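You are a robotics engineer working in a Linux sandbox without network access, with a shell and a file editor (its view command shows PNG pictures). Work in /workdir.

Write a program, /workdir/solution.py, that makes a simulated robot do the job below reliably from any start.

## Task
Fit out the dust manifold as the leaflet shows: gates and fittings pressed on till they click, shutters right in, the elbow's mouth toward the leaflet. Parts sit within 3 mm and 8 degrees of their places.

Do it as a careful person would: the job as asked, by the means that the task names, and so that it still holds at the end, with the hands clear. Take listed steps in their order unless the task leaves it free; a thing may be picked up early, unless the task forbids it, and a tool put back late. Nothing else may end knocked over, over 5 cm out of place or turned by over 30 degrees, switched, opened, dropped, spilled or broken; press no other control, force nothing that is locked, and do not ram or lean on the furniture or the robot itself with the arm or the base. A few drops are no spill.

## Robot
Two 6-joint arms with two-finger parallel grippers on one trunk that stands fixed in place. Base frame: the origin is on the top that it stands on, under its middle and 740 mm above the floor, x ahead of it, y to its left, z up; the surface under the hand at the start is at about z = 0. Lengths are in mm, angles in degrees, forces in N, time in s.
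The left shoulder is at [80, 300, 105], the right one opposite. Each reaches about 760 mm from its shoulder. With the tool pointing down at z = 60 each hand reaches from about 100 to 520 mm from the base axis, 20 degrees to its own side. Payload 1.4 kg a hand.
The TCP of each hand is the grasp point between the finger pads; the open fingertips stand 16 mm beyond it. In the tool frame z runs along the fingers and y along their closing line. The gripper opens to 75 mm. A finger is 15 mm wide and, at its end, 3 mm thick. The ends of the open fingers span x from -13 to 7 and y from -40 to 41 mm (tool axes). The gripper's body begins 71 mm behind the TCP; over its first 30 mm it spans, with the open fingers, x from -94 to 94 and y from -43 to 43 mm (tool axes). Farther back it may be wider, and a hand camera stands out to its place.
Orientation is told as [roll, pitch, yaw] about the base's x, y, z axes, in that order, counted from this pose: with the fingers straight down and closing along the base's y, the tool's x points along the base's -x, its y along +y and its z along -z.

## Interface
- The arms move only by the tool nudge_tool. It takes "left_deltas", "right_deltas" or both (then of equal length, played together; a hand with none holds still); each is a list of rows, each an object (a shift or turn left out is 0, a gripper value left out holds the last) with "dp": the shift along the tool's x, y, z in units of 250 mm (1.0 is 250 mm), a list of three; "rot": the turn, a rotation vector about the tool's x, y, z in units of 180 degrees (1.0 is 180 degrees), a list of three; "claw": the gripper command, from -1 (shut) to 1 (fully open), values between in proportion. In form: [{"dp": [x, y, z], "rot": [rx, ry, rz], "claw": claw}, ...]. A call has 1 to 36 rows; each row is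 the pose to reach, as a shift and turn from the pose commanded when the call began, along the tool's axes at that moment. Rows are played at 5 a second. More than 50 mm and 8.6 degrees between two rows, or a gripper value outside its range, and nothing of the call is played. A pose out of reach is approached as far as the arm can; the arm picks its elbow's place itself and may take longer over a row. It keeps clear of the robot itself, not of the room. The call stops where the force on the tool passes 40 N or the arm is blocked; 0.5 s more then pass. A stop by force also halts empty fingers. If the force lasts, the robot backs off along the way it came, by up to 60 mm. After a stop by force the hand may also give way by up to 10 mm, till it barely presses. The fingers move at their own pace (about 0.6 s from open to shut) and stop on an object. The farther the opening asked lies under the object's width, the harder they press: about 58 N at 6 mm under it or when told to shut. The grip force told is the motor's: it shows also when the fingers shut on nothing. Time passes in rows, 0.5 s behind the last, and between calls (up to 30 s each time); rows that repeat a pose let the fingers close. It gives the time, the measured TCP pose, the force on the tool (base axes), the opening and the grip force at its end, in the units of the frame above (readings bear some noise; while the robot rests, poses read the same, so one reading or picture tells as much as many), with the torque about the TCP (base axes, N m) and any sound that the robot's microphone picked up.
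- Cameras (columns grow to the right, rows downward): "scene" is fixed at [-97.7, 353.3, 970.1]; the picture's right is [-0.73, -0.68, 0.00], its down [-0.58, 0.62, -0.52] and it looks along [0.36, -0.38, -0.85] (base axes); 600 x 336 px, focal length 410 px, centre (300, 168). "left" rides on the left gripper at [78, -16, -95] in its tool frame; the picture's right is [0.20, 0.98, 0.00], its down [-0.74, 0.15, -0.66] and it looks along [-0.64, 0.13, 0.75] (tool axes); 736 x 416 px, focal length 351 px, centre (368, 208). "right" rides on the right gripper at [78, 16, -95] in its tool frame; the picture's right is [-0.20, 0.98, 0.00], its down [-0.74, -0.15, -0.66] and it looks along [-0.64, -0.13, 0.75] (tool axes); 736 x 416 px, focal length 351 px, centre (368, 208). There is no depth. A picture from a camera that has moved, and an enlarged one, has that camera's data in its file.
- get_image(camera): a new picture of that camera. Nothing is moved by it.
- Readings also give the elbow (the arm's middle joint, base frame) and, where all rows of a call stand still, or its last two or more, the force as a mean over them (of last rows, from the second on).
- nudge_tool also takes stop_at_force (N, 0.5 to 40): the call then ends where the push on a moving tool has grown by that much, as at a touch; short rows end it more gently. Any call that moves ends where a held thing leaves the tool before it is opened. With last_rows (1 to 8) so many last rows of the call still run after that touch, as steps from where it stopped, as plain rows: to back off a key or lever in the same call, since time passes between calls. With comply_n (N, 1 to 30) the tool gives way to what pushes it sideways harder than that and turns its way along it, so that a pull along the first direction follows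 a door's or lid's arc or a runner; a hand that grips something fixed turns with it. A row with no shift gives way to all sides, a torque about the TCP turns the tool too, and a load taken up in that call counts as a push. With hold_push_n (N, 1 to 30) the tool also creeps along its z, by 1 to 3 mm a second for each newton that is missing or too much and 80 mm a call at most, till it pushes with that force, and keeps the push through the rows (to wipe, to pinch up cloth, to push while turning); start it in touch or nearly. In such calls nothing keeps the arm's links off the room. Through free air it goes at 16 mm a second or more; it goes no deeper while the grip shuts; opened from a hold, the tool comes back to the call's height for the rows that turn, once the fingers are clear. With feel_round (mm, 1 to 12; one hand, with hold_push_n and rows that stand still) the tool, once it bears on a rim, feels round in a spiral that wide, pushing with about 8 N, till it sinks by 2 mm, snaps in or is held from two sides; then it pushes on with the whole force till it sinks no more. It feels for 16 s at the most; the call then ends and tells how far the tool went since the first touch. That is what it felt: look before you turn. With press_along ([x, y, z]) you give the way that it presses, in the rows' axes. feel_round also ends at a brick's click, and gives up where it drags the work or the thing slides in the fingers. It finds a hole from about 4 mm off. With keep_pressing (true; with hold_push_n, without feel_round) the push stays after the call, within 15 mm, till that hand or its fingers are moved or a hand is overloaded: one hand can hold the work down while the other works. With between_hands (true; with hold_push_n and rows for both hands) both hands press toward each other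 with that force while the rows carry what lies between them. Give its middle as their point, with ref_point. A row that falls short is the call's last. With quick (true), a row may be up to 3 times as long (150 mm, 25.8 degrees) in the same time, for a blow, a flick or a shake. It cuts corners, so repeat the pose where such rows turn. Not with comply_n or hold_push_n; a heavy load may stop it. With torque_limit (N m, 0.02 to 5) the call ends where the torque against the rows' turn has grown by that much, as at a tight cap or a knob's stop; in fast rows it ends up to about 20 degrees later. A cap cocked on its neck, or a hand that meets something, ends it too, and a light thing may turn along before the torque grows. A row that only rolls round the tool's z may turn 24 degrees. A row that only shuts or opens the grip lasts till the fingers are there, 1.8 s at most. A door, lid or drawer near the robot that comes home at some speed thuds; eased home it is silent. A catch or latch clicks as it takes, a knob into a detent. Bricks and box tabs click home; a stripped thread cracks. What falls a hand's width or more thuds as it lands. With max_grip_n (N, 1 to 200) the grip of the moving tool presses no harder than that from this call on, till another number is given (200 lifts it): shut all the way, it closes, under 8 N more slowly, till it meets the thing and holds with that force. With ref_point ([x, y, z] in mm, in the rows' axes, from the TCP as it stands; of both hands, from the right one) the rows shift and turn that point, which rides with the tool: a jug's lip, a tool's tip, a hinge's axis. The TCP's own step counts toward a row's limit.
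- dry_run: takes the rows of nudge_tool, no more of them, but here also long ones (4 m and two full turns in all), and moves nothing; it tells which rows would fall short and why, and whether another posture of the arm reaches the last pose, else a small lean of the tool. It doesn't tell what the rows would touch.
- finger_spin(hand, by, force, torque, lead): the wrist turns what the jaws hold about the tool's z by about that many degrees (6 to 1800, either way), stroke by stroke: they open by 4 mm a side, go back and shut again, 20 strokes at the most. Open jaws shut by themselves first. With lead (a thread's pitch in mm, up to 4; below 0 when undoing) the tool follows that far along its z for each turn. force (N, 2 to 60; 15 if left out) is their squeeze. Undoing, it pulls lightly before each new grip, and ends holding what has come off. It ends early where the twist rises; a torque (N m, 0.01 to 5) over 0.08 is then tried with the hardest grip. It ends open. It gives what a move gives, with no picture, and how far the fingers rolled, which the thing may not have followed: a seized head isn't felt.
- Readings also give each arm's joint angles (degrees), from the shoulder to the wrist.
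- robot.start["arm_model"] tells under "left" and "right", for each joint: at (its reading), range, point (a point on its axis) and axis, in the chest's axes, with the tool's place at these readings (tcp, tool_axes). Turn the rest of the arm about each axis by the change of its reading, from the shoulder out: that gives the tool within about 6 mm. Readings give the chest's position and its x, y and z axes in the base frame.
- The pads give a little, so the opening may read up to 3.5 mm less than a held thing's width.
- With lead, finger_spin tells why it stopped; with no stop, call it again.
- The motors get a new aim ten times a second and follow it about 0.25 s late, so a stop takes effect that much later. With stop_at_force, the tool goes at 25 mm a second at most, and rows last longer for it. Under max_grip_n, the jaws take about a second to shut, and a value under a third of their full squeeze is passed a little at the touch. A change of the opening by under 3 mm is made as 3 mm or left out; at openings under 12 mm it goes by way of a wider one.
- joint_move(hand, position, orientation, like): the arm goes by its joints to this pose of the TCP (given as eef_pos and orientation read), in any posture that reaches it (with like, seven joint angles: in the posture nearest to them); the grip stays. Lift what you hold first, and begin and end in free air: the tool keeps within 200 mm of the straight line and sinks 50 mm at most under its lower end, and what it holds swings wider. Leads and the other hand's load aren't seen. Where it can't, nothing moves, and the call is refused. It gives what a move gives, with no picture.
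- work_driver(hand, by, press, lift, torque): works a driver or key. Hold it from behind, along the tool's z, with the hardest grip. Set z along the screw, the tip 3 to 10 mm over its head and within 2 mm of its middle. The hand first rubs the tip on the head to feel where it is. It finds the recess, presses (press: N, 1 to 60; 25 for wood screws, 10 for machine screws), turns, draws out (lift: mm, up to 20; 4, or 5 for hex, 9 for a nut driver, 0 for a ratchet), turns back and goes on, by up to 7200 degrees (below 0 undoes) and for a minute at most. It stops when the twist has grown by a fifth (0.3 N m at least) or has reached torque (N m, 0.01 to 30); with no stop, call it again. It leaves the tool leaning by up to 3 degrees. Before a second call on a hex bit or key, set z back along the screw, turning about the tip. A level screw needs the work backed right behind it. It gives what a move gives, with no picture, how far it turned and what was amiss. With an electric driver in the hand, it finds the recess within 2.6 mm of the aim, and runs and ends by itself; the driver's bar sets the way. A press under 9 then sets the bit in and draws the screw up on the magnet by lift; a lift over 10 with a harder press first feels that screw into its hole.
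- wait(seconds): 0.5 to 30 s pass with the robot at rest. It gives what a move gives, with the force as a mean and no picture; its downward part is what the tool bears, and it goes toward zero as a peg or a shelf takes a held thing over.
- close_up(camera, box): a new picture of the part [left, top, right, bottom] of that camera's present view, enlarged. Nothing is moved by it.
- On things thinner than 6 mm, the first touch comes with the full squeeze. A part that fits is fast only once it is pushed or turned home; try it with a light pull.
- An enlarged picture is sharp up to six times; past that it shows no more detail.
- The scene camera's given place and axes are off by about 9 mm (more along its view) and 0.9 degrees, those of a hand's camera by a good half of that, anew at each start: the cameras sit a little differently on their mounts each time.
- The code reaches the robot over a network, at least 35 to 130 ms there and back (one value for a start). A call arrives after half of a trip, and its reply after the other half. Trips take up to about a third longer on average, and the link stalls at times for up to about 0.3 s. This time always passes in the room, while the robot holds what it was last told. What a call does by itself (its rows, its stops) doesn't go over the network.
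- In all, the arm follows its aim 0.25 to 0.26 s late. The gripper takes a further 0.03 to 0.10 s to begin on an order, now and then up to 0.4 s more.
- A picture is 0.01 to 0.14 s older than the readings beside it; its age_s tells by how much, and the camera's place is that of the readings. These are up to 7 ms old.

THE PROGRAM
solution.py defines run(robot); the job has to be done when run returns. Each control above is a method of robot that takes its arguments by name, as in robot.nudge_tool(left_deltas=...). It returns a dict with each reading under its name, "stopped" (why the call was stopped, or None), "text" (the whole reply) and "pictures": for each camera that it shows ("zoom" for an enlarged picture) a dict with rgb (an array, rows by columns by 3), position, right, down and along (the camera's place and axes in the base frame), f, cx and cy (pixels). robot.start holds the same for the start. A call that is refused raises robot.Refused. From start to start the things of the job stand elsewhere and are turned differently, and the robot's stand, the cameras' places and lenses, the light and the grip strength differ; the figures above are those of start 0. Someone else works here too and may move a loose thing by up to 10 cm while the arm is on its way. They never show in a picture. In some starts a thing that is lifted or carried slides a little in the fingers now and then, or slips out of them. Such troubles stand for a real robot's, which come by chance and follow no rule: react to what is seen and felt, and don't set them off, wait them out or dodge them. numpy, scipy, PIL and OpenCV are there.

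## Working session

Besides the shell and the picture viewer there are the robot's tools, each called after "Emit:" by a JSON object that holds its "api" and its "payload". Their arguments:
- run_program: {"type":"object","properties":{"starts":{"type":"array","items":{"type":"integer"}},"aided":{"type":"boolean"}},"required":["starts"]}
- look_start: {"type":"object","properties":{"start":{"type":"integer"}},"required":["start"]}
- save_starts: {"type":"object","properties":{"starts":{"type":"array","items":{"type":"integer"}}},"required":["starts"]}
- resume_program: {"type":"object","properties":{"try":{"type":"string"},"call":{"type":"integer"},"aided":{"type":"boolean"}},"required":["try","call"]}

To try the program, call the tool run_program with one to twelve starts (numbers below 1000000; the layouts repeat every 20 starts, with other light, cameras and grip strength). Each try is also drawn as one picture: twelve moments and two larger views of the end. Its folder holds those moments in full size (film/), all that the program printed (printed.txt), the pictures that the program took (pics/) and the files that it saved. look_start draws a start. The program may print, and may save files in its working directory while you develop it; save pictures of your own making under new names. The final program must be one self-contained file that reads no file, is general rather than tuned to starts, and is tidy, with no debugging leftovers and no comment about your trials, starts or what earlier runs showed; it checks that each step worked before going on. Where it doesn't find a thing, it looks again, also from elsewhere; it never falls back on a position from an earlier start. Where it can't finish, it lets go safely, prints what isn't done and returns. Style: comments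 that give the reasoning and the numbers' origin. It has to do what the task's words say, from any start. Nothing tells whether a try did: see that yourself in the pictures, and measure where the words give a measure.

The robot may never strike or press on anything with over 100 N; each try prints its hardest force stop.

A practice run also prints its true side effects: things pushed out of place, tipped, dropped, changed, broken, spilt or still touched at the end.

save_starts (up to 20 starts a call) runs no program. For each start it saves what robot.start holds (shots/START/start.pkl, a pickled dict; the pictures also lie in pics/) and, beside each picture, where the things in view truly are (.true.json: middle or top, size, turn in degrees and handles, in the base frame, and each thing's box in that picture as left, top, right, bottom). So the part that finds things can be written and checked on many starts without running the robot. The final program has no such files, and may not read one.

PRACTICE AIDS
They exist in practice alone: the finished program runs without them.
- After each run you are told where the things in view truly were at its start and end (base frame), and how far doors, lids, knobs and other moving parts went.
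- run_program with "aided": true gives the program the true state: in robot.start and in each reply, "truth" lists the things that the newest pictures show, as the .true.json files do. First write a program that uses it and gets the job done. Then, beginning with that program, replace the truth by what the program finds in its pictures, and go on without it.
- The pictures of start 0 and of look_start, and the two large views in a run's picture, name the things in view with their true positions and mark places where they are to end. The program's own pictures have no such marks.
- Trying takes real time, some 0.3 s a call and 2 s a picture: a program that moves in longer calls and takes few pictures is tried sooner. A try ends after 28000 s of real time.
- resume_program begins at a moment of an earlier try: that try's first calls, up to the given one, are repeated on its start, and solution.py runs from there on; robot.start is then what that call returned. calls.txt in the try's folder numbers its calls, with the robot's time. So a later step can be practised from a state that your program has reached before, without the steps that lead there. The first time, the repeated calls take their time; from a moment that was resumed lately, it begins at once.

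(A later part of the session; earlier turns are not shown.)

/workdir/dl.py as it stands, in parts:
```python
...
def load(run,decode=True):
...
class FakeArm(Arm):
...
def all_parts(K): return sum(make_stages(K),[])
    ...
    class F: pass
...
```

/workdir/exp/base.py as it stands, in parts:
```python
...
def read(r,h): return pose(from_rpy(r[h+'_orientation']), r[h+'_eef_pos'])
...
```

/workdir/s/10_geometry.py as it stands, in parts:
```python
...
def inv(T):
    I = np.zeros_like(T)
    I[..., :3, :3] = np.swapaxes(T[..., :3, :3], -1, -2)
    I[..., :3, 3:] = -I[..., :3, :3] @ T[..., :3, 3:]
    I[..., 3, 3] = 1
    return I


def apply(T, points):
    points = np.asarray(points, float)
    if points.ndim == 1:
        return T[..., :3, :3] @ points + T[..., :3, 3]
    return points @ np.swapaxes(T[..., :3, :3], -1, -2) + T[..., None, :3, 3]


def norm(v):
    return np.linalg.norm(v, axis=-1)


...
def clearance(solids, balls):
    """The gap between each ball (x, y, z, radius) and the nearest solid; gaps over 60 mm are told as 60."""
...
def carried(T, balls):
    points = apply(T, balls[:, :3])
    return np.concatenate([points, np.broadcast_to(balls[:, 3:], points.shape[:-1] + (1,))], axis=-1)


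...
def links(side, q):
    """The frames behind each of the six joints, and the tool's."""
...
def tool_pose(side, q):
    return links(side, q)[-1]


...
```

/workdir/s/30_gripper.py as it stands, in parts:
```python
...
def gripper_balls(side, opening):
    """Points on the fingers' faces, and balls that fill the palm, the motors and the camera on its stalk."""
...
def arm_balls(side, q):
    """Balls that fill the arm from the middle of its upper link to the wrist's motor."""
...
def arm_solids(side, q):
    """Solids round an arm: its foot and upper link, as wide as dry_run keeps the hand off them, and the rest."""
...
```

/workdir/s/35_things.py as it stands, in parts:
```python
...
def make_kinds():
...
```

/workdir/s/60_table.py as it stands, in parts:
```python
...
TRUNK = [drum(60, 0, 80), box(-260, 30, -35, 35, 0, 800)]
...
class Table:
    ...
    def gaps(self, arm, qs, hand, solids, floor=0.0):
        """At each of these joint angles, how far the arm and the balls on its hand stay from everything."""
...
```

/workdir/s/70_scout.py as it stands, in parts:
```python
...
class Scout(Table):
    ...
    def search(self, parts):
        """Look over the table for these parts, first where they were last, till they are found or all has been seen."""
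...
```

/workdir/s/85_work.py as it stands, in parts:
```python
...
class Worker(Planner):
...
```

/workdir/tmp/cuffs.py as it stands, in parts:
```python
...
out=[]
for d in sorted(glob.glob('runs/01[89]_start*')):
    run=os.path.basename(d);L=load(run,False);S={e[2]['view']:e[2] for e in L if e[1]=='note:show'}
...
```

```bash
cd /workdir; export OMP_NUM_THREADS=1 OPENBLAS_NUM_THREADS=1; cat > tmp/t62.py <<'E'
exec(open('/workdir/dl.py').read())
import re
L=load('021_start3',False);other=[e[2]['q'] for e in L if e[1]=='note:other'][0];D=[]
for i,e in enumerate(L):
    if e[1]=='note:path' and i+1<len(L) and L[i+1][1]=='dry_run':
        t=L[i+1][3]['text'];m=re.search(r'\(row (\d+): ([^;]*);',t)
        D.append((e[2]['kind'],e[2]['opening'],e[2]['path'],int(m[1]) if m else None,m[2] if m else None))
pickle.dump((other,D),open('tmp/dry2.pkl','wb'))
import collections;print(collections.Counter((d[0],d[4]) for d in D))
K=make_kinds();arms=[FakeArm(1),FakeArm(-1)];arms[1].bare=other;S=Worker(arms,all_parts(K));S.calibration.sightings=[(0,)]*5+[(1,)]*5
near,far=arm_solids(-1,other)
for kind,solids in ((1,near+far),(2,TRUNK)):
  for op in (0,1):
    G=[];ok=[]
    for k,o,path,row,why in D:
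        if k==kind and (o>30)==op:
            g=S.gaps(arms[0],path,gripper_balls(1,o),solids,floor=-99)
            if row and 'meet' in why: G.append(g[row-1])
            elif not row: ok.append(g.min())
    print(kind,op,'first bad row gap',len(G),np.percentile(G,[0,10,50,75,90,97,100]),'ok min',len(ok),np.percentile(ok,[0,10,50]))
B=np.array([path[row-1] for k,o,path,row,why in D if k==0 and row and 'meet' in why]);print(B[np.argsort(abs(B[:,4]))][:25,3:].round())
O=np.array([path[-1] for k,o,path,row,why in D if k==0 and not row]);print(len(B),len(O))
E
python3 tmp/t62.py
```

```text
Counter({(0, None): 300, (1, 'the arm would meet the other arm'): 171, (2, "the arm would meet the robot's body"): 156, (2, None): 144, (1, None): 99, (1, "the arm would meet the robot's body"): 30})
1 0 first bad row gap 86 [-37.37 -24.09 -11.04  -4.74   0.24   5.86   8.17] ok min 64 [-11.71  -4.07  20.81]
1 1 first bad row gap 115 [-33.56 -22.47  -9.69  -5.2   -1.33   4.86   7.88] ok min 35 [-10.48  -6.39   8.91]
2 0 first bad row gap 65 [-73.38 -59.15 -41.17 -26.15 -17.82 -12.09 -10.33] ok min 85 [-68.95 -51.27  -9.82]
2 1 first bad row gap 91 [-76.64 -60.75 -33.43 -23.27 -16.87 -11.08  -7.98] ok min 59 [-67.5  -31.85  -8.29]Traceback (most recent call last):
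  File "/workdir/tmp/t62.py", line 21, in <module>
    B=np.array([path[row-1] for k,o,path,row,why in D if k==0 and row and 'meet' in why]);print(B[np.argsort(abs(B[:,4]))][:25,3:].round())
                                                                                                                 ~^^^^^
IndexError: too many indices for array: array is 1-dimensional, but 2 were indexed
```

```bash
cd /workdir; export OMP_NUM_THREADS=1 OPENBLAS_NUM_THREADS=1; cat > tmp/t63.py <<'E'
exec(open('/workdir/dl.py').read())
other,D=pickle.load(open('tmp/dry2.pkl','rb'))
near,far=arm_solids(-1,other);solids=near+far
U=links(-1,other)[1]
def seg(a,b,c,d):
    s=np.linspace(0,1,40)[:,None];P=a+s*(b-a);Q=c+s*(d-c);return norm(P[:,None]-Q).min()
for k,o,path,row,why in D:
    if k==1 and row and 'meet' in why:
        q=path[row-1];T=tool_pose(1,q);hb=gripper_balls(1,o);balls=np.r_[carried(T,hb),arm_balls(1,q)]
        G=np.array([clearance([s],balls) for s in solids]);i,j=np.unravel_index(G.argmin(),G.shape)
        if G.min()>-1: print(why[-9:],o>30,G.min().round(1),'solid',i,'ball',hb[j] if j<len(hb) else j-len(hb),'tcp in upper',apply(inv(U),T[:3,3]).round(),'ball in upper',apply(inv(U),balls[j,:3]).round())
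q=np.array([-82.,53,72,77,64,-44]);T=tool_pose(1,q);balls=np.r_[carried(T,gripper_balls(1,47)),arm_balls(1,q)];print(arm_balls(1,q).round())
for s in TRUNK+solids: print(clearance([s],balls).min().round(1),clearance([s],balls).argmin()-len(balls))
E
python3 tmp/t63.py
```

```text
other arm False 5.8 solid 0 ball [ 7.5 -3.7 16.   0. ] tcp in upper [-3. 70. -1.] ball in upper [-11.  55.  -6.]
other arm False 6.0 solid 0 ball [-3.7  3.7 16.   0. ] tcp in upper [-16.  71. -11.] ball in upper [-21.  56. -17.]
other arm False 7.5 solid 2 ball [ 7.5 -3.7 16.   0. ] tcp in upper [ 8. 72.  6.] ball in upper [ 2. 56.  2.]
ot's body False 1.2 solid 1 ball [-94.  25. -62.   0.] tcp in upper [  7. 134. -46.] ball in upper [-90.  79. -15.]
other arm False 0.3 solid 2 ball [ -5. -32. -74.  12.] tcp in upper [ 16.  67. -77.] ball in upper [17. 58.  3.]
other arm False 0.2 solid 2 ball [-80. -32. -74.  12.] tcp in upper [  33.   70. -103.] ball in upper [19. 57.  9.]
other arm False 0.3 solid 0 ball [ 7.5 -3.7 16.   0. ] tcp in upper [-45.  62.  -7.] ball in upper [-47.  45. -12.]
other arm False 8.2 solid 2 ball [ 7.5 -3.7 16.   0. ] tcp in upper [  4.  70. -12.] ball in upper [ -6.  56. -18.]
other arm False 4.5 solid 2 ball [-3.7 -3.7 16.   0. ] tcp in upper [  5.  67. -11.] ball in upper [  0.  53. -18.]
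ot's body False 0.9 solid 1 ball [-26.56  -8.1  -12.     0.  ] tcp in upper [-10.  75. -71.] ball in upper [-23.  77. -43.]
other arm True -0.3 solid 2 ball [  7.5  -39.43   5.     0.  ] tcp in upper [ 13.  73. -65.] ball in upper [ 25.  40. -45.]
other arm True 7.9 solid 0 ball [ -3.7 -37.7  16.    0. ] tcp in upper [-12.  94. -28.] ball in upper [-16.  57. -10.]
other arm True 6.3 solid 2 ball [ -3.7 -37.7  16.    0. ] tcp in upper [ 18.  89. -21.] ball in upper [12. 53. -3.]
other arm True 5.6 solid 2 ball [ -3.7 -37.7  16.    0. ] tcp in upper [ 13.  94. -13.] ball in upper [  7.  53. -12.]
other arm True 1.8 solid 2 ball [ -3.7 -37.7  16.    0. ] tcp in upper [31. 77. -8.] ball in upper [ 8. 49. 11.]
other arm True 3.8 solid 2 ball [-94.   38.7 -62.    0. ] tcp in upper [ 82.  30. -70.] ball in upper [48. 19. 44.]
other arm True -0.2 solid 2 ball [  7.5  -38.49  11.     0.  ] tcp in upper [  9.  82. -51.] ball in upper [ 20.  44. -41.]
other arm True 0.8 solid 2 ball [ -3.7 -37.7  16.    0. ] tcp in upper [ 25.  85. -16.] ball in upper [12. 47. -7.]
other arm True 7.3 solid 2 ball [  7.5 -58.2 -52.    0. ] tcp in upper [ 25. 105. -51.] ball in upper [ 3. 55.  5.]
other arm True -0.4 solid 2 ball [ -3.7 -37.7  16.    0. ] tcp in upper [ 36.  77. -25.] ball in upper [ 16.  45. -11.]
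other arm True 0.8 solid 2 ball [-94.  59. -62.   0.] tcp in upper [-7. 79. -7.] ball in upper [ 24.  43. 111.]
[[  75.  193.  171.   45.]
 [  81.  154.  201.   45.]
 [  86.  114.  231.   45.]
 [  92.   71.  264.   45.]
 [  99.   21.  302.   42.]
 [ 105.  -24.  270.   42.]
 [ 112.  -68.  238.   42.]
 [ 118. -113.  207.   42.]
 [ 125. -161.  173.   42.]
 [ 123. -147.  135.   36.]
 [ 129. -191.   81.   42.]
 [ 130. -201.  124.   30.]]
60.0 -205
27.0 -9
37.1 -2
-9.5 -2
38.4 -2
60.0 -205
60.0 -205
60.0 -205
60.0 -205
```

```bash
cd /workdir; export OMP_NUM_THREADS=1 OPENBLAS_NUM_THREADS=1; cat > tmp/blk.py <<'E'
import sys,re
B=open(f'/workdir/runs/{sys.argv[1]}/debug.txt').read().split('== ')
for b in B:
    if re.search(sys.argv[2],b):
        for l in b.split('\n'):
            if len(sys.argv)<4 or not re.search(sys.argv[3],l): print(re.sub(r' +',' ',l)[:150])
        print('-----')
E
python3 tmp/blk.py 019_start15 "does not go" "run \[|host|refind"; python3 tmp/blk.py 019_start16 "does not go" "run \[|host|refind"
```

```text
steel shutter left lean 22 width 25.6 to red [414.45 191.82 78.5 0. 0. 1.08]
 width 25.1 25.6 grip off [-0.7 0.22 -0.09 0.12 0.09 -0.74]
[258] in hand [-1.34 0.23 0.36 -0.22 0.41 -0.25] 0.60 0.67 89 37 25.1
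[262] in hand [-0.16 0.04 0.3 0.09 -0.25 0.24] 0.60 0.68 49 22 25.1
 part from seat [-82.11 -0.29 1.36 0.07 -0.33 0.02]
[268] in hand [-0.12 0.05 0.08 0.14 0.05 -0.26] 0.61 0.70 87 38 25.1
 part from seat [-60.39 -0.69 0.62 -0.17 -0.04 0.27]
 entered [-57.61 1.3 -2.64 -0.06 2.25 -0.12] F [-6.9 -0.9 2.3] lag [ 0.88 1.74 -1.9 -3.44 -0.16 -1.4 ]
[277] in hand [-0. 0.01 -0.03 0.03 -0.04 -0.03] 0.60 0.69 87 37 25.1
 part from seat [-60.49 -0.14 0.44 0.11 0.02 -0.24]
 entered [-55.51 -0.48 -1.05 -0.19 1.92 0.74] F [-7.3 1.2 2.1] lag [ 0.86 1.41 -1.27 -3.52 -0.03 -0.54]
[282] in hand [-0.04 0.02 -0.11 -0.01 -0.16 -0.05] 0.61 0.69 86 37 25.1
 part from seat [-61.05 0.06 0.07 0.37 -0.12 0.22]
 entered [-57.94 1.27 -2.46 -0.45 2.1 1.14] F [-6. 1.4 2.4] lag [ 0.85 1.74 -1.81 -3.36 -0.17 0.78]
[293] in hand [ 0.03 0. -0.1 0.08 -0.02 -0.05] 0.61 0.70 86 37 24.8
 part from seat [-59.4 -1.55 -0.33 -0.76 -0.32 0.85]
 entered [-58.99 3.29 -3.17 -0.38 2.97 0.96] F [-6.8 0.6 2. ] lag [ 0.59 1.62 -1.83 -3.74 0.16 -0.39]
[300] in hand [-0.08 0.06 0.1 0.05 -0.05 -0. ] 0.60 0.69 84 36 24.8
 part from seat [-60.97 0.63 0.38 -0.12 0.07 -0.23]
 entered [-55.7 0.53 -1.25 0.05 1.93 0.07] F [-6.2 1. 1.5] lag [ 0.92 1.82 -1.91 -3.15 -0.24 -1.42]
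[307] in hand [ 0. -0.02 -0.15 0. -0.13 -0.03] 0.60 0.69 85 37 24.8
 part from seat [-59.94 0.13 0.46 0.17 0.11 0.26]
 entered [-57.58 1.48 -1.56 -0.04 2.44 0.14] F [-6. 0.1 1.4] lag [ 0.91 1.5 -1.36 -3.7 -0.19 -1.53]
[314] in hand [ 0.01 0.01 -0.02 -0.04 -0. -0.01] 0.62 0.70 83 36 24.8
 part from seat [-61.33 -0.62 0.14 -0.06 0.2 1.14]
 entered [-57.45 0.64 -1.63 -0.48 2.45 0.7 ] F [-6. 0.9 1.5] lag [ 0.83 1.53 -1.51 -3.83 0.18 -0.41]
SETBACK the steel shutter does not go into its seat
 put down -9 [ 1.45 -0.74 -1.39 0.3 -0.17 0.2 ] lag [-0.27 1.21 1.49 -2.27 0.62 0.35] [0. 0.1 8.9]
[328] checkpoint step

-----
steel shutter right lean 22 width 25.6 to blue [419.55 -78.14 78.5 0. 0. 1.08]
 width 24.8 25.6 grip off [-0.68 -1.6 -1.55 0.15 -0.27 -0.07]
[527] in hand [-0.67 0.32 0.09 -0.09 -0.21 -0.82] 0.56 0.65 97 39 24.8
[530] in hand [ 0.2 -0.11 -0.31 -0.11 0.06 0.05] 0.63 0.71 54 25 24.8
 part from seat [-79.74 1.6 2.4 0.11 0.54 0.59]
[534] in hand [-0.19 0.05 0.18 0.11 0.05 0.1 ] 0.63 0.72 92 42 24.8
 part from seat [-60.41 1.67 0.37 0.28 0.38 -0.32]
 entered [-54.95 0.22 -2.56 -0.08 1.95 0.61] F [-4.5 -0.7 0.2] lag [-0.95 1.49 -1.45 -0.8 0.18 1.02]
[545] in hand [ 0.1 -0.1 -0.2 0.12 -0.04 0.04] 0.63 0.72 89 40 24.8
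 part from seat [-61.51 -0.75 -0.48 0.08 0.37 0.02]
 entered [-54.01 1.06 -1.84 -0.51 1.84 0.91] F [-4.5 -1.3 0.6] lag [-0.94 1.45 -1.31 -1.09 0.15 0.88]
[556] in hand [ 0.08 -0.05 -0.16 0.1 -0.04 0.08] 0.63 0.72 91 41 24.8
 part from seat [-61.62 -1.09 0.62 -0.14 -0.08 -0.19]
 entered [-56.8 -3.83 -5.62 -0.77 2.56 0.29] F [-3.6 -0.6 -0.3] lag [-0.81 1.37 -1.66 -1.22 -0.11 1.14]
[563] in hand [-0.09 -0.01 0.18 0.09 -0. 0.01] 0.62 0.71 91 41 24.8
 part from seat [-61.23 0.18 0.42 -0.25 -0. 0.03]
 entered [-55.02 -1.57 -1.63 -0.27 2.07 0.49] F [-4.6 -0.4 0.4] lag [-0.79 1.56 -1.53 -1.16 -0.18 1.09]
[568] in hand [ 0.13 -0.1 0.21 0.25 0.33 0.09] 0.62 0.72 91 41 24.8
 part from seat [-61.41 -0.67 0.37 -0.03 0.55 0.11]
 entered [-54.03 -0.45 -1.6 -0.58 1.64 0.62] F [-5.4 -1.4 0.7] lag [-0.86 1.45 -1.42 -0.94 0.3 0.82]
[579] in hand [-0.19 -0.06 0.21 0.1 -0.12 0.03] 0.62 0.72 87 39 24.8
 part from seat [-61.7 2.57 -0.15 0.09 -0.16 -0.04]
[584] in hand [ 0.13 0.02 -0.15 -0.03 0.05 -0.02] 0.62 0.72 90 40 24.8
 part from seat [-61.41 0.71 0.69 0.1 0.11 -0.24]
 entered [-53.45 0.12 -0.89 -0.62 1.56 0.49] F [-4.3 -1.8 -0.1] lag [-0.91 1.24 -0.92 -1.16 0.19 1.08]
SETBACK the steel shutter does not go into its seat
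 put down -9 [-0.28 0.06 -1.53 0.24 -0.39 0.43] lag [-0.36 1.6 1.5 -2.42 0.47 0.43] [-0.3 -0.2 7.8]
[598] checkpoint step

-----
steel shutter right lean 22 width 25.6 to green [ 446.54 -271.96 78.5 0. 0. 3.6 ]
 width 24.9 25.6 grip off [-0.91 0.69 -0.21 -0.08 0.13 0.64]
[344] in hand [-0.49 -0.54 0.32 -0.07 -0.33 0.35] 0.45 0.60 94 32 24.9
[348] in hand [ 0.04 -0.09 -0.07 0.14 -0.03 0.19] 0.58 0.69 72 30 24.9
 part from seat [-77.64 0. 4.6 -0.19 -0.5 -0.45]
[356] in hand [ 0.16 0.03 -0.23 0.01 0.1 0.01] 0.56 0.68 91 37 24.9
 part from seat [-62.87 -1.09 0.33 -0.17 0.07 0.09]
 entered [-52.64 0.33 -1.11 0.15 1.75 -0.11] F [-4.3 0.4 0.5] lag [-0.4 1.18 -1.13 -1.43 0.46 -0.7 ]
[365] in hand [-0.09 0. 0.03 -0.05 -0.11 -0.12] 0.54 0.67 91 36 24.9
 part from seat [-61.05 0.34 -0.12 0.16 -0.3 0.15]
 entered [-53.3 0.7 -0.63 -0.1 1.69 0.2 ] F [-4. 0.8 0.6] lag [-0.57 1.32 -1.42 -1.31 0.66 -0.8 ]
[370] in hand [ 0.11 0.02 -0.18 0.08 0.01 -0.05] 0.55 0.67 90 36 24.9
 part from seat [-62.13 -0.18 0.83 -0.13 -0.05 0.18]
 entered [-53.23 -0.01 -0.09 0.21 1.83 -0.27] F [-4.8 0.2 1.5] lag [-0.46 1.39 -1.27 -1.62 0.49 -0.49]
[379] in hand [-0.03 -0.01 -0.06 -0.01 -0.14 0.04] 0.56 0.68 91 38 24.9
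 part from seat [-59.54 -0.6 0.27 0.13 -0.14 0.16]
 entered [-53.13 -0.89 -0.25 0.12 1.59 -0.16] F [-4.7 0.9 0.8] lag [-0.39 1.39 -1.32 -1.26 0.53 -0.75]
[384] in hand [-0.09 -0.01 -0.04 0. -0.2 0.05] 0.57 0.68 90 37 24.9
 part from seat [-61.66 -0.51 -0.13 -0.09 -0.07 0.04]
 entered [-56. 0.04 -2.18 0.11 2.24 -0.19] F [-4.2 0.5 0.7] lag [-0.51 1.36 -1.41 -1.73 0.63 -0.65]
[393] in hand [-0.17 -0.05 0.23 0.01 -0.08 0.04] 0.54 0.67 89 36 24.9
 part from seat [-60.99 0.65 -0.12 0.17 -0.06 0.08]
 entered [-53.52 0.4 -0.92 0.01 1.86 0.06] F [-4.5 -0.1 1.7] lag [-0.5 1.39 -1.37 -1.49 0.56 -0.69]
[398] in hand [ 0. 0.04 -0.15 0.04 -0.13 -0.03] 0.56 0.67 91 37 24.9
 part from seat [-60.74 -0.5 0.4 -0.15 -0.1 0.2 ]
 entered [-54.29 -0.27 -1.44 0.02 1.97 -0.14] F [-5.7 0.5 1.4] lag [-0.43 1.37 -1.39 -1.53 0.62 -0.68]
SETBACK the steel shutter does not go into its seat
 put down -9 [-0.32 -1.05 0.09 -0.07 0.23 -0.53] lag [ 0.63 1.55 2.11 -3.11 0.73 -0.49] [-0.9 -2.6 13. ]
[412] checkpoint step

-----
```

```bash
cd /workdir; export OMP_NUM_THREADS=1 OPENBLAS_NUM_THREADS=1; cat > tmp/t64.py <<'E'
exec(open('/workdir/dl.py').read())
import re
rows=[]
for d in sorted(glob.glob('runs/01[89]_start*')):
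    run=os.path.basename(d);L=load(run,False);T={e[0]:e[3]['truth'] for e in L if 'truth' in e[3]}
    txt=open(d+'/debug.txt').read()
    for b in txt.split('== ')[1:]:
        if 'shutter' not in b.split('\n')[0]: continue
        for m in re.finditer(r'\[(\d+)\] host[^\n]*\n +part from seat \[([^\]]*)\]\n +entered \[([^\]]*)\] F \[([^\]]*)\]',b):
            n=int(m[1]);a,e,F=(np.array(m[i].split(),float) for i in (2,3,4))
            sh=[t for t in T[n] if 'shutter' in t['name'] and t['centre'][2]>70];g=[t for t in T[n] if 'blast' in t['name'] and t['centre'][2]>70]
            if not sh or not g: continue
            s=min(sh,key=lambda t:t['centre'][0]);gg=min(g,key=lambda t:abs(t['centre'][1]-s['centre'][1]))
            rows.append((e[0]>-48.5,run[2:],n,b.split()[2],b.split()[4],a.round(1),np.subtract(s['centre'],gg['centre'])-(-12,0,6),s.get('yaw'),s.get('tilt'),e.round(1),F[0]))
for r in sorted(rows,key=lambda r:r[0]):
    if not r[0] : print(*r[1:])
ok=[r for r in rows if r[0]];print(len(ok),len(rows));A=np.array([np.r_[r[5],r[6],r[9],r[10]] for r in ok]);print(np.percentile(A,[0,10,50,90,100],axis=0).round(1))
E
python3 tmp/t64.py
```

```text
8_start1 326 right 22 [-64.1   1.    1.6   0.2   0.1  -0.5] [-62.   0.   2.] -90.0 1 [-54.2  -1.2  -0.6] -5.3
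8_start1 331 right 22 [-61.6   1.4   0.6   0.6   0.1  -0.6] [-59.   0.   1.] -90.0 1 [-55.2  -0.6  -0.7] -5.6
8_start1 338 right 22 [-61.1   1.3  -0.3   0.3  -0.3  -0.7] [-58.   0.   0.] -90.0 1 [-56.   -0.3  -0.9] -5.9
8_start1 405 right 30 [-62.3  -0.2   0.1   0.2   0.3   0.3] [-63.   0.   1.] -90.0 0 [-51.1  -0.5  -1.3] -4.4
8_start1 463 left 22 [-60.5  -0.2   0.6  -0.2  -0.    0.3] [-61.   1.   2.] -90.0 1 [-52.2   0.2  -1.4] -4.5
8_start1 468 left 22 [-61.2   0.4   0.7  -0.2  -0.3  -0.3] [-61.   1.   2.] -91.0 1 [-52.9   0.4  -1.7] -4.4
8_start5 348 right 22 [-61.8   0.4  -0.4   0.2   0.5  -0.2] [-59.  -1.  -1.] -90.0 0 [-55.2   0.4  -0.1] -6.1
8_start5 359 right 22 [-60.2   0.3  -0.1  -0.2  -0.   -0.2] [-57.  -1.  -1.] -90.0 1 [-56.7   0.8  -2.1] -6.3
8_start6 313 left 22 [-62.5  -1.   -0.8   0.    0.2  -0. ] [-62.  -1.   0.] -90.0 0 [-52.9   1.3  -2.2] -3.5
8_start6 318 left 22 [-59.7   0.5  -0.3  -0.7  -0.2  -0.6] [-59.   0.   0.] -90.0 1 [-53.2   0.5  -1.6] -3.0
8_start6 323 left 22 [-60.6  -1.3  -0.5   0.2  -0.3   0.1] [-60.  -1.   0.] -89.0 1 [-53.4   0.4  -1.7] -3.9
8_start6 332 left 22 [-60.3   0.9  -0.5   0.4  -0.3  -0. ] [-60.   1.   0.] -90.0 1 [-53.    0.9  -1.4] -4.9
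8_start6 337 left 22 [-60.6  -0.5   1.2  -0.   -0.1   0.2] [-60.  -1.   2.] -90.0 0 [-55.4   1.7  -2.1] -3.8
8_start6 342 left 22 [-61.    0.2   0.1  -0.2   0.2  -0.2] [-60.   0.   0.] -90.0 0 [-55.3   2.2  -2.2] -4.9
8_start6 347 left 22 [-61.5   0.   -0.2  -0.4   0.   -0.6] [-61.   0.   0.] -90.0 0 [-55.5   2.   -2.5] -4.6
9_start0 311 left 22 [-61.1   0.1   0.6  -0.1   0.    0.1] [-60.   0.   1.] -90.0 1 [-53.8  -1.4  -1.2  -0.1   1.6  -0.7] -5.4
9_start0 356 right 12 [-61.2   0.6   1.    0.1   0.   -0.6] [-61.   0.   2.] -90.0 1 [-52.9   0.6  -1.   -0.1   1.9   0.2] -5.0
9_start0 365 right 12 [-60.7   0.9   0.4   0.4   0.2  -1.1] [-60.   0.   1.] -91.0 1 [-51.9  -0.5  -1.3   0.3   1.4  -1. ] -4.4
9_start11 337 left 22 [-61.4  -0.2  -0.4  -0.2  -0.2   0. ] [-60.   0.   0.] -90.0 1 [-53.1   0.   -1.1   0.3   2.   -0.4] -4.8
9_start12 353 right 22 [-61.7   0.7   1.2   0.1   0.4  -0.1] [-61.   0.   1.] -90.0 0 [-52.8  -0.2  -0.8   0.4   1.5  -1.1] -5.5
9_start12 362 right 22 [-63.2  -0.5   0.7  -0.2   0.    0.8] [-61.  -1.   1.] -89.0 0 [-54.5  -0.1  -0.6   0.4   1.7  -0.8] -5.9
9_start13 401 right 30 [-60.5   1.1  -0.1  -0.2  -0.3   0. ] [-61.   1.   1.] -90.0 1 [-51.8   0.7  -1.4  -0.1   1.3   0.4] -3.4
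9_start14 311 right 22 [-63.4   1.1   0.8  -0.1   0.2  -0.2] [-63.   1.   2.] -90.0 0 [-52.8  -0.5  -1.7  -0.3   1.8   0.3] -3.9
9_start14 320 right 22 [-58.9   0.9   0.4   0.7  -0.6  -1.2] [-59.   0.   2.] -91.0 1 [-52.2   0.2  -1.6  -0.2   1.9   0.3] -3.2
9_start14 362 right 30 [-60.   -1.    0.8   0.5   0.2   0.3] [-61.   0.   2.] -90.0 0 [-52.4   0.7  -1.6  -0.7   1.3   0.6] -4.5
9_start14 371 right 30 [-61.7   0.8   0.2   0.4  -0.   -0.5] [-61.   1.   1.] -91.0 0 [-52.6   0.1  -1.1  -0.6   1.3   1.1] -3.4
9_start15 268 left 22 [-60.4  -0.7   0.6  -0.2  -0.    0.3] [-58.   0.   1.] -90.0 1 [-57.6   1.3  -2.6  -0.1   2.2  -0.1] -6.9
9_start15 277 left 22 [-60.5  -0.1   0.4   0.1   0.   -0.2] [-58.   0.   0.] -91.0 0 [-55.5  -0.5  -1.   -0.2   1.9   0.7] -7.3
9_start15 282 left 22 [-61.    0.1   0.1   0.4  -0.1   0.2] [-58.   1.   0.] -90.0 1 [-57.9   1.3  -2.5  -0.4   2.1   1.1] -6.0
9_start15 293 left 22 [-59.4  -1.6  -0.3  -0.8  -0.3   0.8] [-57.   0.   0.] -89.0 1 [-59.    3.3  -3.2  -0.4   3.    1. ] -6.8
9_start15 300 left 22 [-61.    0.6   0.4  -0.1   0.1  -0.2] [-58.   1.   0.] -90.0 0 [-55.7   0.5  -1.2   0.    1.9   0.1] -6.2
9_start15 307 left 22 [-59.9   0.1   0.5   0.2   0.1   0.3] [-57.   1.   0.] -90.0 0 [-57.6   1.5  -1.6  -0.    2.4   0.1] -6.0
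9_start15 314 left 22 [-61.3  -0.6   0.1  -0.1   0.2   1.1] [-58.   1.   0.] -89.0 0 [-57.4   0.6  -1.6  -0.5   2.4   0.7] -6.0
9_start15 361 left 22 [-62.1  -0.7   0.4  -0.2  -0.    0.2] [-62.  -1.   1.] -90.0 0 [-52.5   0.6  -1.5  -0.8   1.8   1.5] -5.4
9_start15 366 left 22 [-62.8   0.3   0.6   0.1  -0.1  -0.2] [-62.   0.   1.] -90.0 0 [-54.8   0.8  -2.   -1.1   2.    1.7] -5.5
9_start15 373 left 22 [-60.6  -0.3   0.5   0.2  -0.   -0.3] [-59.   0.   1.] -90.0 0 [-54.6  -0.3  -1.4  -0.7   2.    1. ] -6.2
9_start15 384 left 22 [-60.6   0.6  -0.8   0.   -0.2  -0.1] [-59.   1.   0.] -90.0 0 [-53.8   0.2  -1.   -0.8   1.9   1.6] -5.2
9_start15 416 left 30 [-61.7  -1.2   0.   -0.    0.1  -0.1] [-62.  -1.   1.] -90.0 0 [-52.2   1.   -1.7   0.2   1.4  -0.4] -5.5
9_start15 421 left 30 [-60.6  -0.1   0.    0.1  -0.1   0.1] [-61.   0.   1.] -90.0 0 [-52.7   1.3  -1.7   0.2   1.2  -0.6] -5.4
9_start15 430 left 30 [-59.7  -0.2  -0.7   0.   -0.    0.1] [-60.   0.   0.] -90.0 0 [-52.2   0.3  -1.3   0.1   1.   -0.3] -4.4
9_start15 471 left 22 [-61.4   0.4   0.7  -0.2   0.   -0. ] [-59.   0.   1.] -90.0 1 [-54.2   0.8  -0.7   0.1   2.1  -0.6] -3.4
9_start15 534 right 22 [-60.4   1.7   0.4   0.3   0.4  -0.3] [-60.   2.   1.] -91.0 1 [-55.    0.2  -2.6  -0.1   2.    0.6] -4.5
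9_start15 545 right 22 [-61.5  -0.8  -0.5   0.1   0.4   0. ] [-61.   0.   0.] -90.0 0 [-54.    1.1  -1.8  -0.5   1.8   0.9] -4.5
9_start15 556 right 22 [-61.6  -1.1   0.6  -0.1  -0.1  -0.2] [-61.  -1.   1.] -91.0 1 [-56.8  -3.8  -5.6  -0.8   2.6   0.3] -3.6
9_start15 563 right 22 [-61.2   0.2   0.4  -0.2  -0.    0. ] [-60.   1.   1.] -91.0 1 [-55.   -1.6  -1.6  -0.3   2.1   0.5] -4.6
9_start15 568 right 22 [-61.4  -0.7   0.4  -0.    0.6   0.1] [-60.   0.   0.] -91.0 0 [-54.   -0.4  -1.6  -0.6   1.6   0.6] -5.4
9_start15 584 right 22 [-61.4   0.7   0.7   0.1   0.1  -0.2] [-60.   1.   1.] -91.0 1 [-53.4   0.1  -0.9  -0.6   1.6   0.5] -4.3
9_start16 278 right 22 [-62.9  -1.3   0.8  -0.1   0.2   0.8] [-62.  -2.   1.] -89.0 0 [-53.4  -0.4  -0.7   0.4   1.9  -0.2] -4.8
9_start16 356 right 22 [-62.9  -1.1   0.3  -0.2   0.1   0.1] [-62.  -1.   1.] -90.0 0 [-52.6   0.3  -1.1   0.2   1.8  -0.1] -4.3
9_start16 365 right 22 [-61.    0.3  -0.1   0.2  -0.3   0.2] [-60.   0.   0.] -90.0 1 [-53.3   0.7  -0.6  -0.1   1.7   0.2] -4.0
9_start16 370 right 22 [-62.1  -0.2   0.8  -0.1  -0.    0.2] [-60.   0.   1.] -90.0 1 [-53.2  -0.   -0.1   0.2   1.8  -0.3] -4.8
9_start16 379 right 22 [-59.5  -0.6   0.3   0.1  -0.1   0.2] [-58.  -1.   1.] -90.0 1 [-53.1  -0.9  -0.2   0.1   1.6  -0.2] -4.7
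9_start16 384 right 22 [-61.7  -0.5  -0.1  -0.1  -0.1   0. ] [-60.  -1.   0.] -90.0 1 [-56.    0.   -2.2   0.1   2.2  -0.2] -4.2
9_start16 393 right 22 [-61.    0.6  -0.1   0.2  -0.1   0.1] [-60.   1.   0.] -90.0 1 [-53.5   0.4  -0.9   0.    1.9   0.1] -4.5
9_start16 398 right 22 [-60.7  -0.5   0.4  -0.2  -0.1   0.2] [-60.   0.   1.] -90.0 1 [-54.3  -0.3  -1.4   0.    2.   -0.1] -5.7
9_start16 494 right 22 [-62.9  -1.5   0.8  -0.8   0.1   1.3] [-62.  -1.   1.] -88.0 1 [-53.3  -0.5  -0.1   0.6   1.7  -0.9] -5.1
9_start16 503 right 22 [-62.2   0.4   0.5  -0.2   0.5  -1. ] [-61.  -1.   0.] -91.0 0 [-54.1   0.4  -0.6   0.4   2.   -0.5] -4.4
9_start16 510 right 22 [-61.9  -1.3   0.5  -0.6   0.    1.1] [-60.  -1.   0.] -89.0 1 [-54.5  -0.7  -0.5   0.4   1.6  -1.1] -3.9
9_start16 515 right 22 [-61.8  -1.2  -0.   -0.2  -0.3   1.3] [-60.   0.   0.] -89.0 1 [-53.6  -0.    0.2   0.4   1.8  -0.7] -3.7
9_start16 570 right 22 [-62.8   0.1  -0.8   0.   -0.1   0.3] [-62.   0.   0.] -89.0 0 [-54.7   0.3  -2.3   0.3   2.2  -0.4] -4.2
9_start16 581 right 22 [-62.3  -2.2   0.5  -0.7  -0.2   1.3] [-60.  -2.   1.] -89.0 1 [-53.7   1.1  -0.3  -0.6   1.8   1.2] -4.7
9_start17 350 right 22 [-61.5   1.3  -0.    0.1   0.8  -1.3] [-61.   1.  -3.] -91.0 6 [-50.5  -0.   -4.7  -0.2   1.8   0.9] -3.2
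9_start17 359 right 22 [-62.1   0.2  -0.3   0.3   0.4  -0.5] [-61.   0.  -3.] -90.0 5 [-51.2  -0.8  -5.2  -0.1   2.2  -0.2] -3.1
9_start17 370 right 22 [-61.2  -1.7  -0.6  -0.2   0.7   1. ] [-60.  -1.  -3.] -89.0 5 [-53.2  -1.6  -5.9   0.7   2.3  -1.3] -1.9
9_start17 375 right 22 [-61.5  -1.    1.   -0.    1.8   1.2] [-61.   0.  -2.] -89.0 4 [-53.8  -0.9  -7.2   0.3   2.5  -1.2] -2.9
9_start17 380 right 22 [-61.6   0.1  -0.9  -0.    0.4   0.1] [-61.   0.  -2.] -90.0 3 [-55.   -0.6  -6.7   0.6   2.3  -0.3] -3.1
9_start17 389 right 22 [-62.    0.3   0.    0.1   1.    0.2] [-62.   0.  -1.] -90.0 2 [-53.   -0.6  -0.    0.1   1.8  -0.2] -5.2
9_start8 262 right 22 [-61.3   0.7   0.8   0.    0.4   0. ] [-61.   1.   1.] -90.0 0 [-52.4   0.2  -1.2  -0.    1.3   0.3] -5.4
9_start9 300 right 22 [-60.5   1.1   0.6  -0.    0.   -0.1] [-60.   1.   1.] -90.0 0 [-52.6  -0.9  -1.6   0.2   1.8  -0.4] -5.0
63 132Traceback (most recent call last):
  File "/workdir/tmp/t64.py", line 17, in <module>
    ok=[r for r in rows if r[0]];print(len(ok),len(rows));A=np.array([np.r_[r[5],r[6],r[9],r[10]] for r in ok]);print(np.percentile(A,[0,10,50,90,100],axis=0).round(1))
                                                            ~~~~~~~~^^^^^^^^^^^^^^^^^^^^^^^^^^^^^^^^^^^^^^^^^^^
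ValueError: setting an array element with a sequence. The requested array has an inhomogeneous shape after 1 dimensions. The detected shape was (63,) + inhomogeneous part.
```

```bash
cd /workdir; ls; wc -l s/*.py d/*.py; cat build.sh
```

```text
__pycache__
build.sh
d
dl.py
dump.py
ed.py
exp
lib.py
mont.py
pics
res.py
runs
s
sh.py
shots
solution.py
src
start0
tmp
   190 s/10_geometry.py
    83 s/20_mesh.py
    64 s/30_gripper.py
   161 s/35_things.py
   193 s/40_vision.py
    66 s/45_manifold.py
   101 s/47_parts.py
   295 s/50_arm.py
   168 s/60_table.py
   192 s/70_scout.py
   139 s/80_plan.py
   256 s/85_work.py
    53 s/90_run.py
     2 d/blob.py
    75 d/dev.py
    21 d/dry.py
    25 d/dry2.py
     0 d/fake.py
    14 d/far.py
    32 d/fric.py
    16 d/full.py
    13 d/go.py
    17 d/survey.py
  2176 total
#!/bin/bash
# usage: build.sh [dev files...]   (no args: final build)
cd /workdir
cat s/*.py > solution.py
for f in "$@"; do cat d/$f.py >> solution.py; done
python3 -m py_compile solution.py && wc solution.py
```

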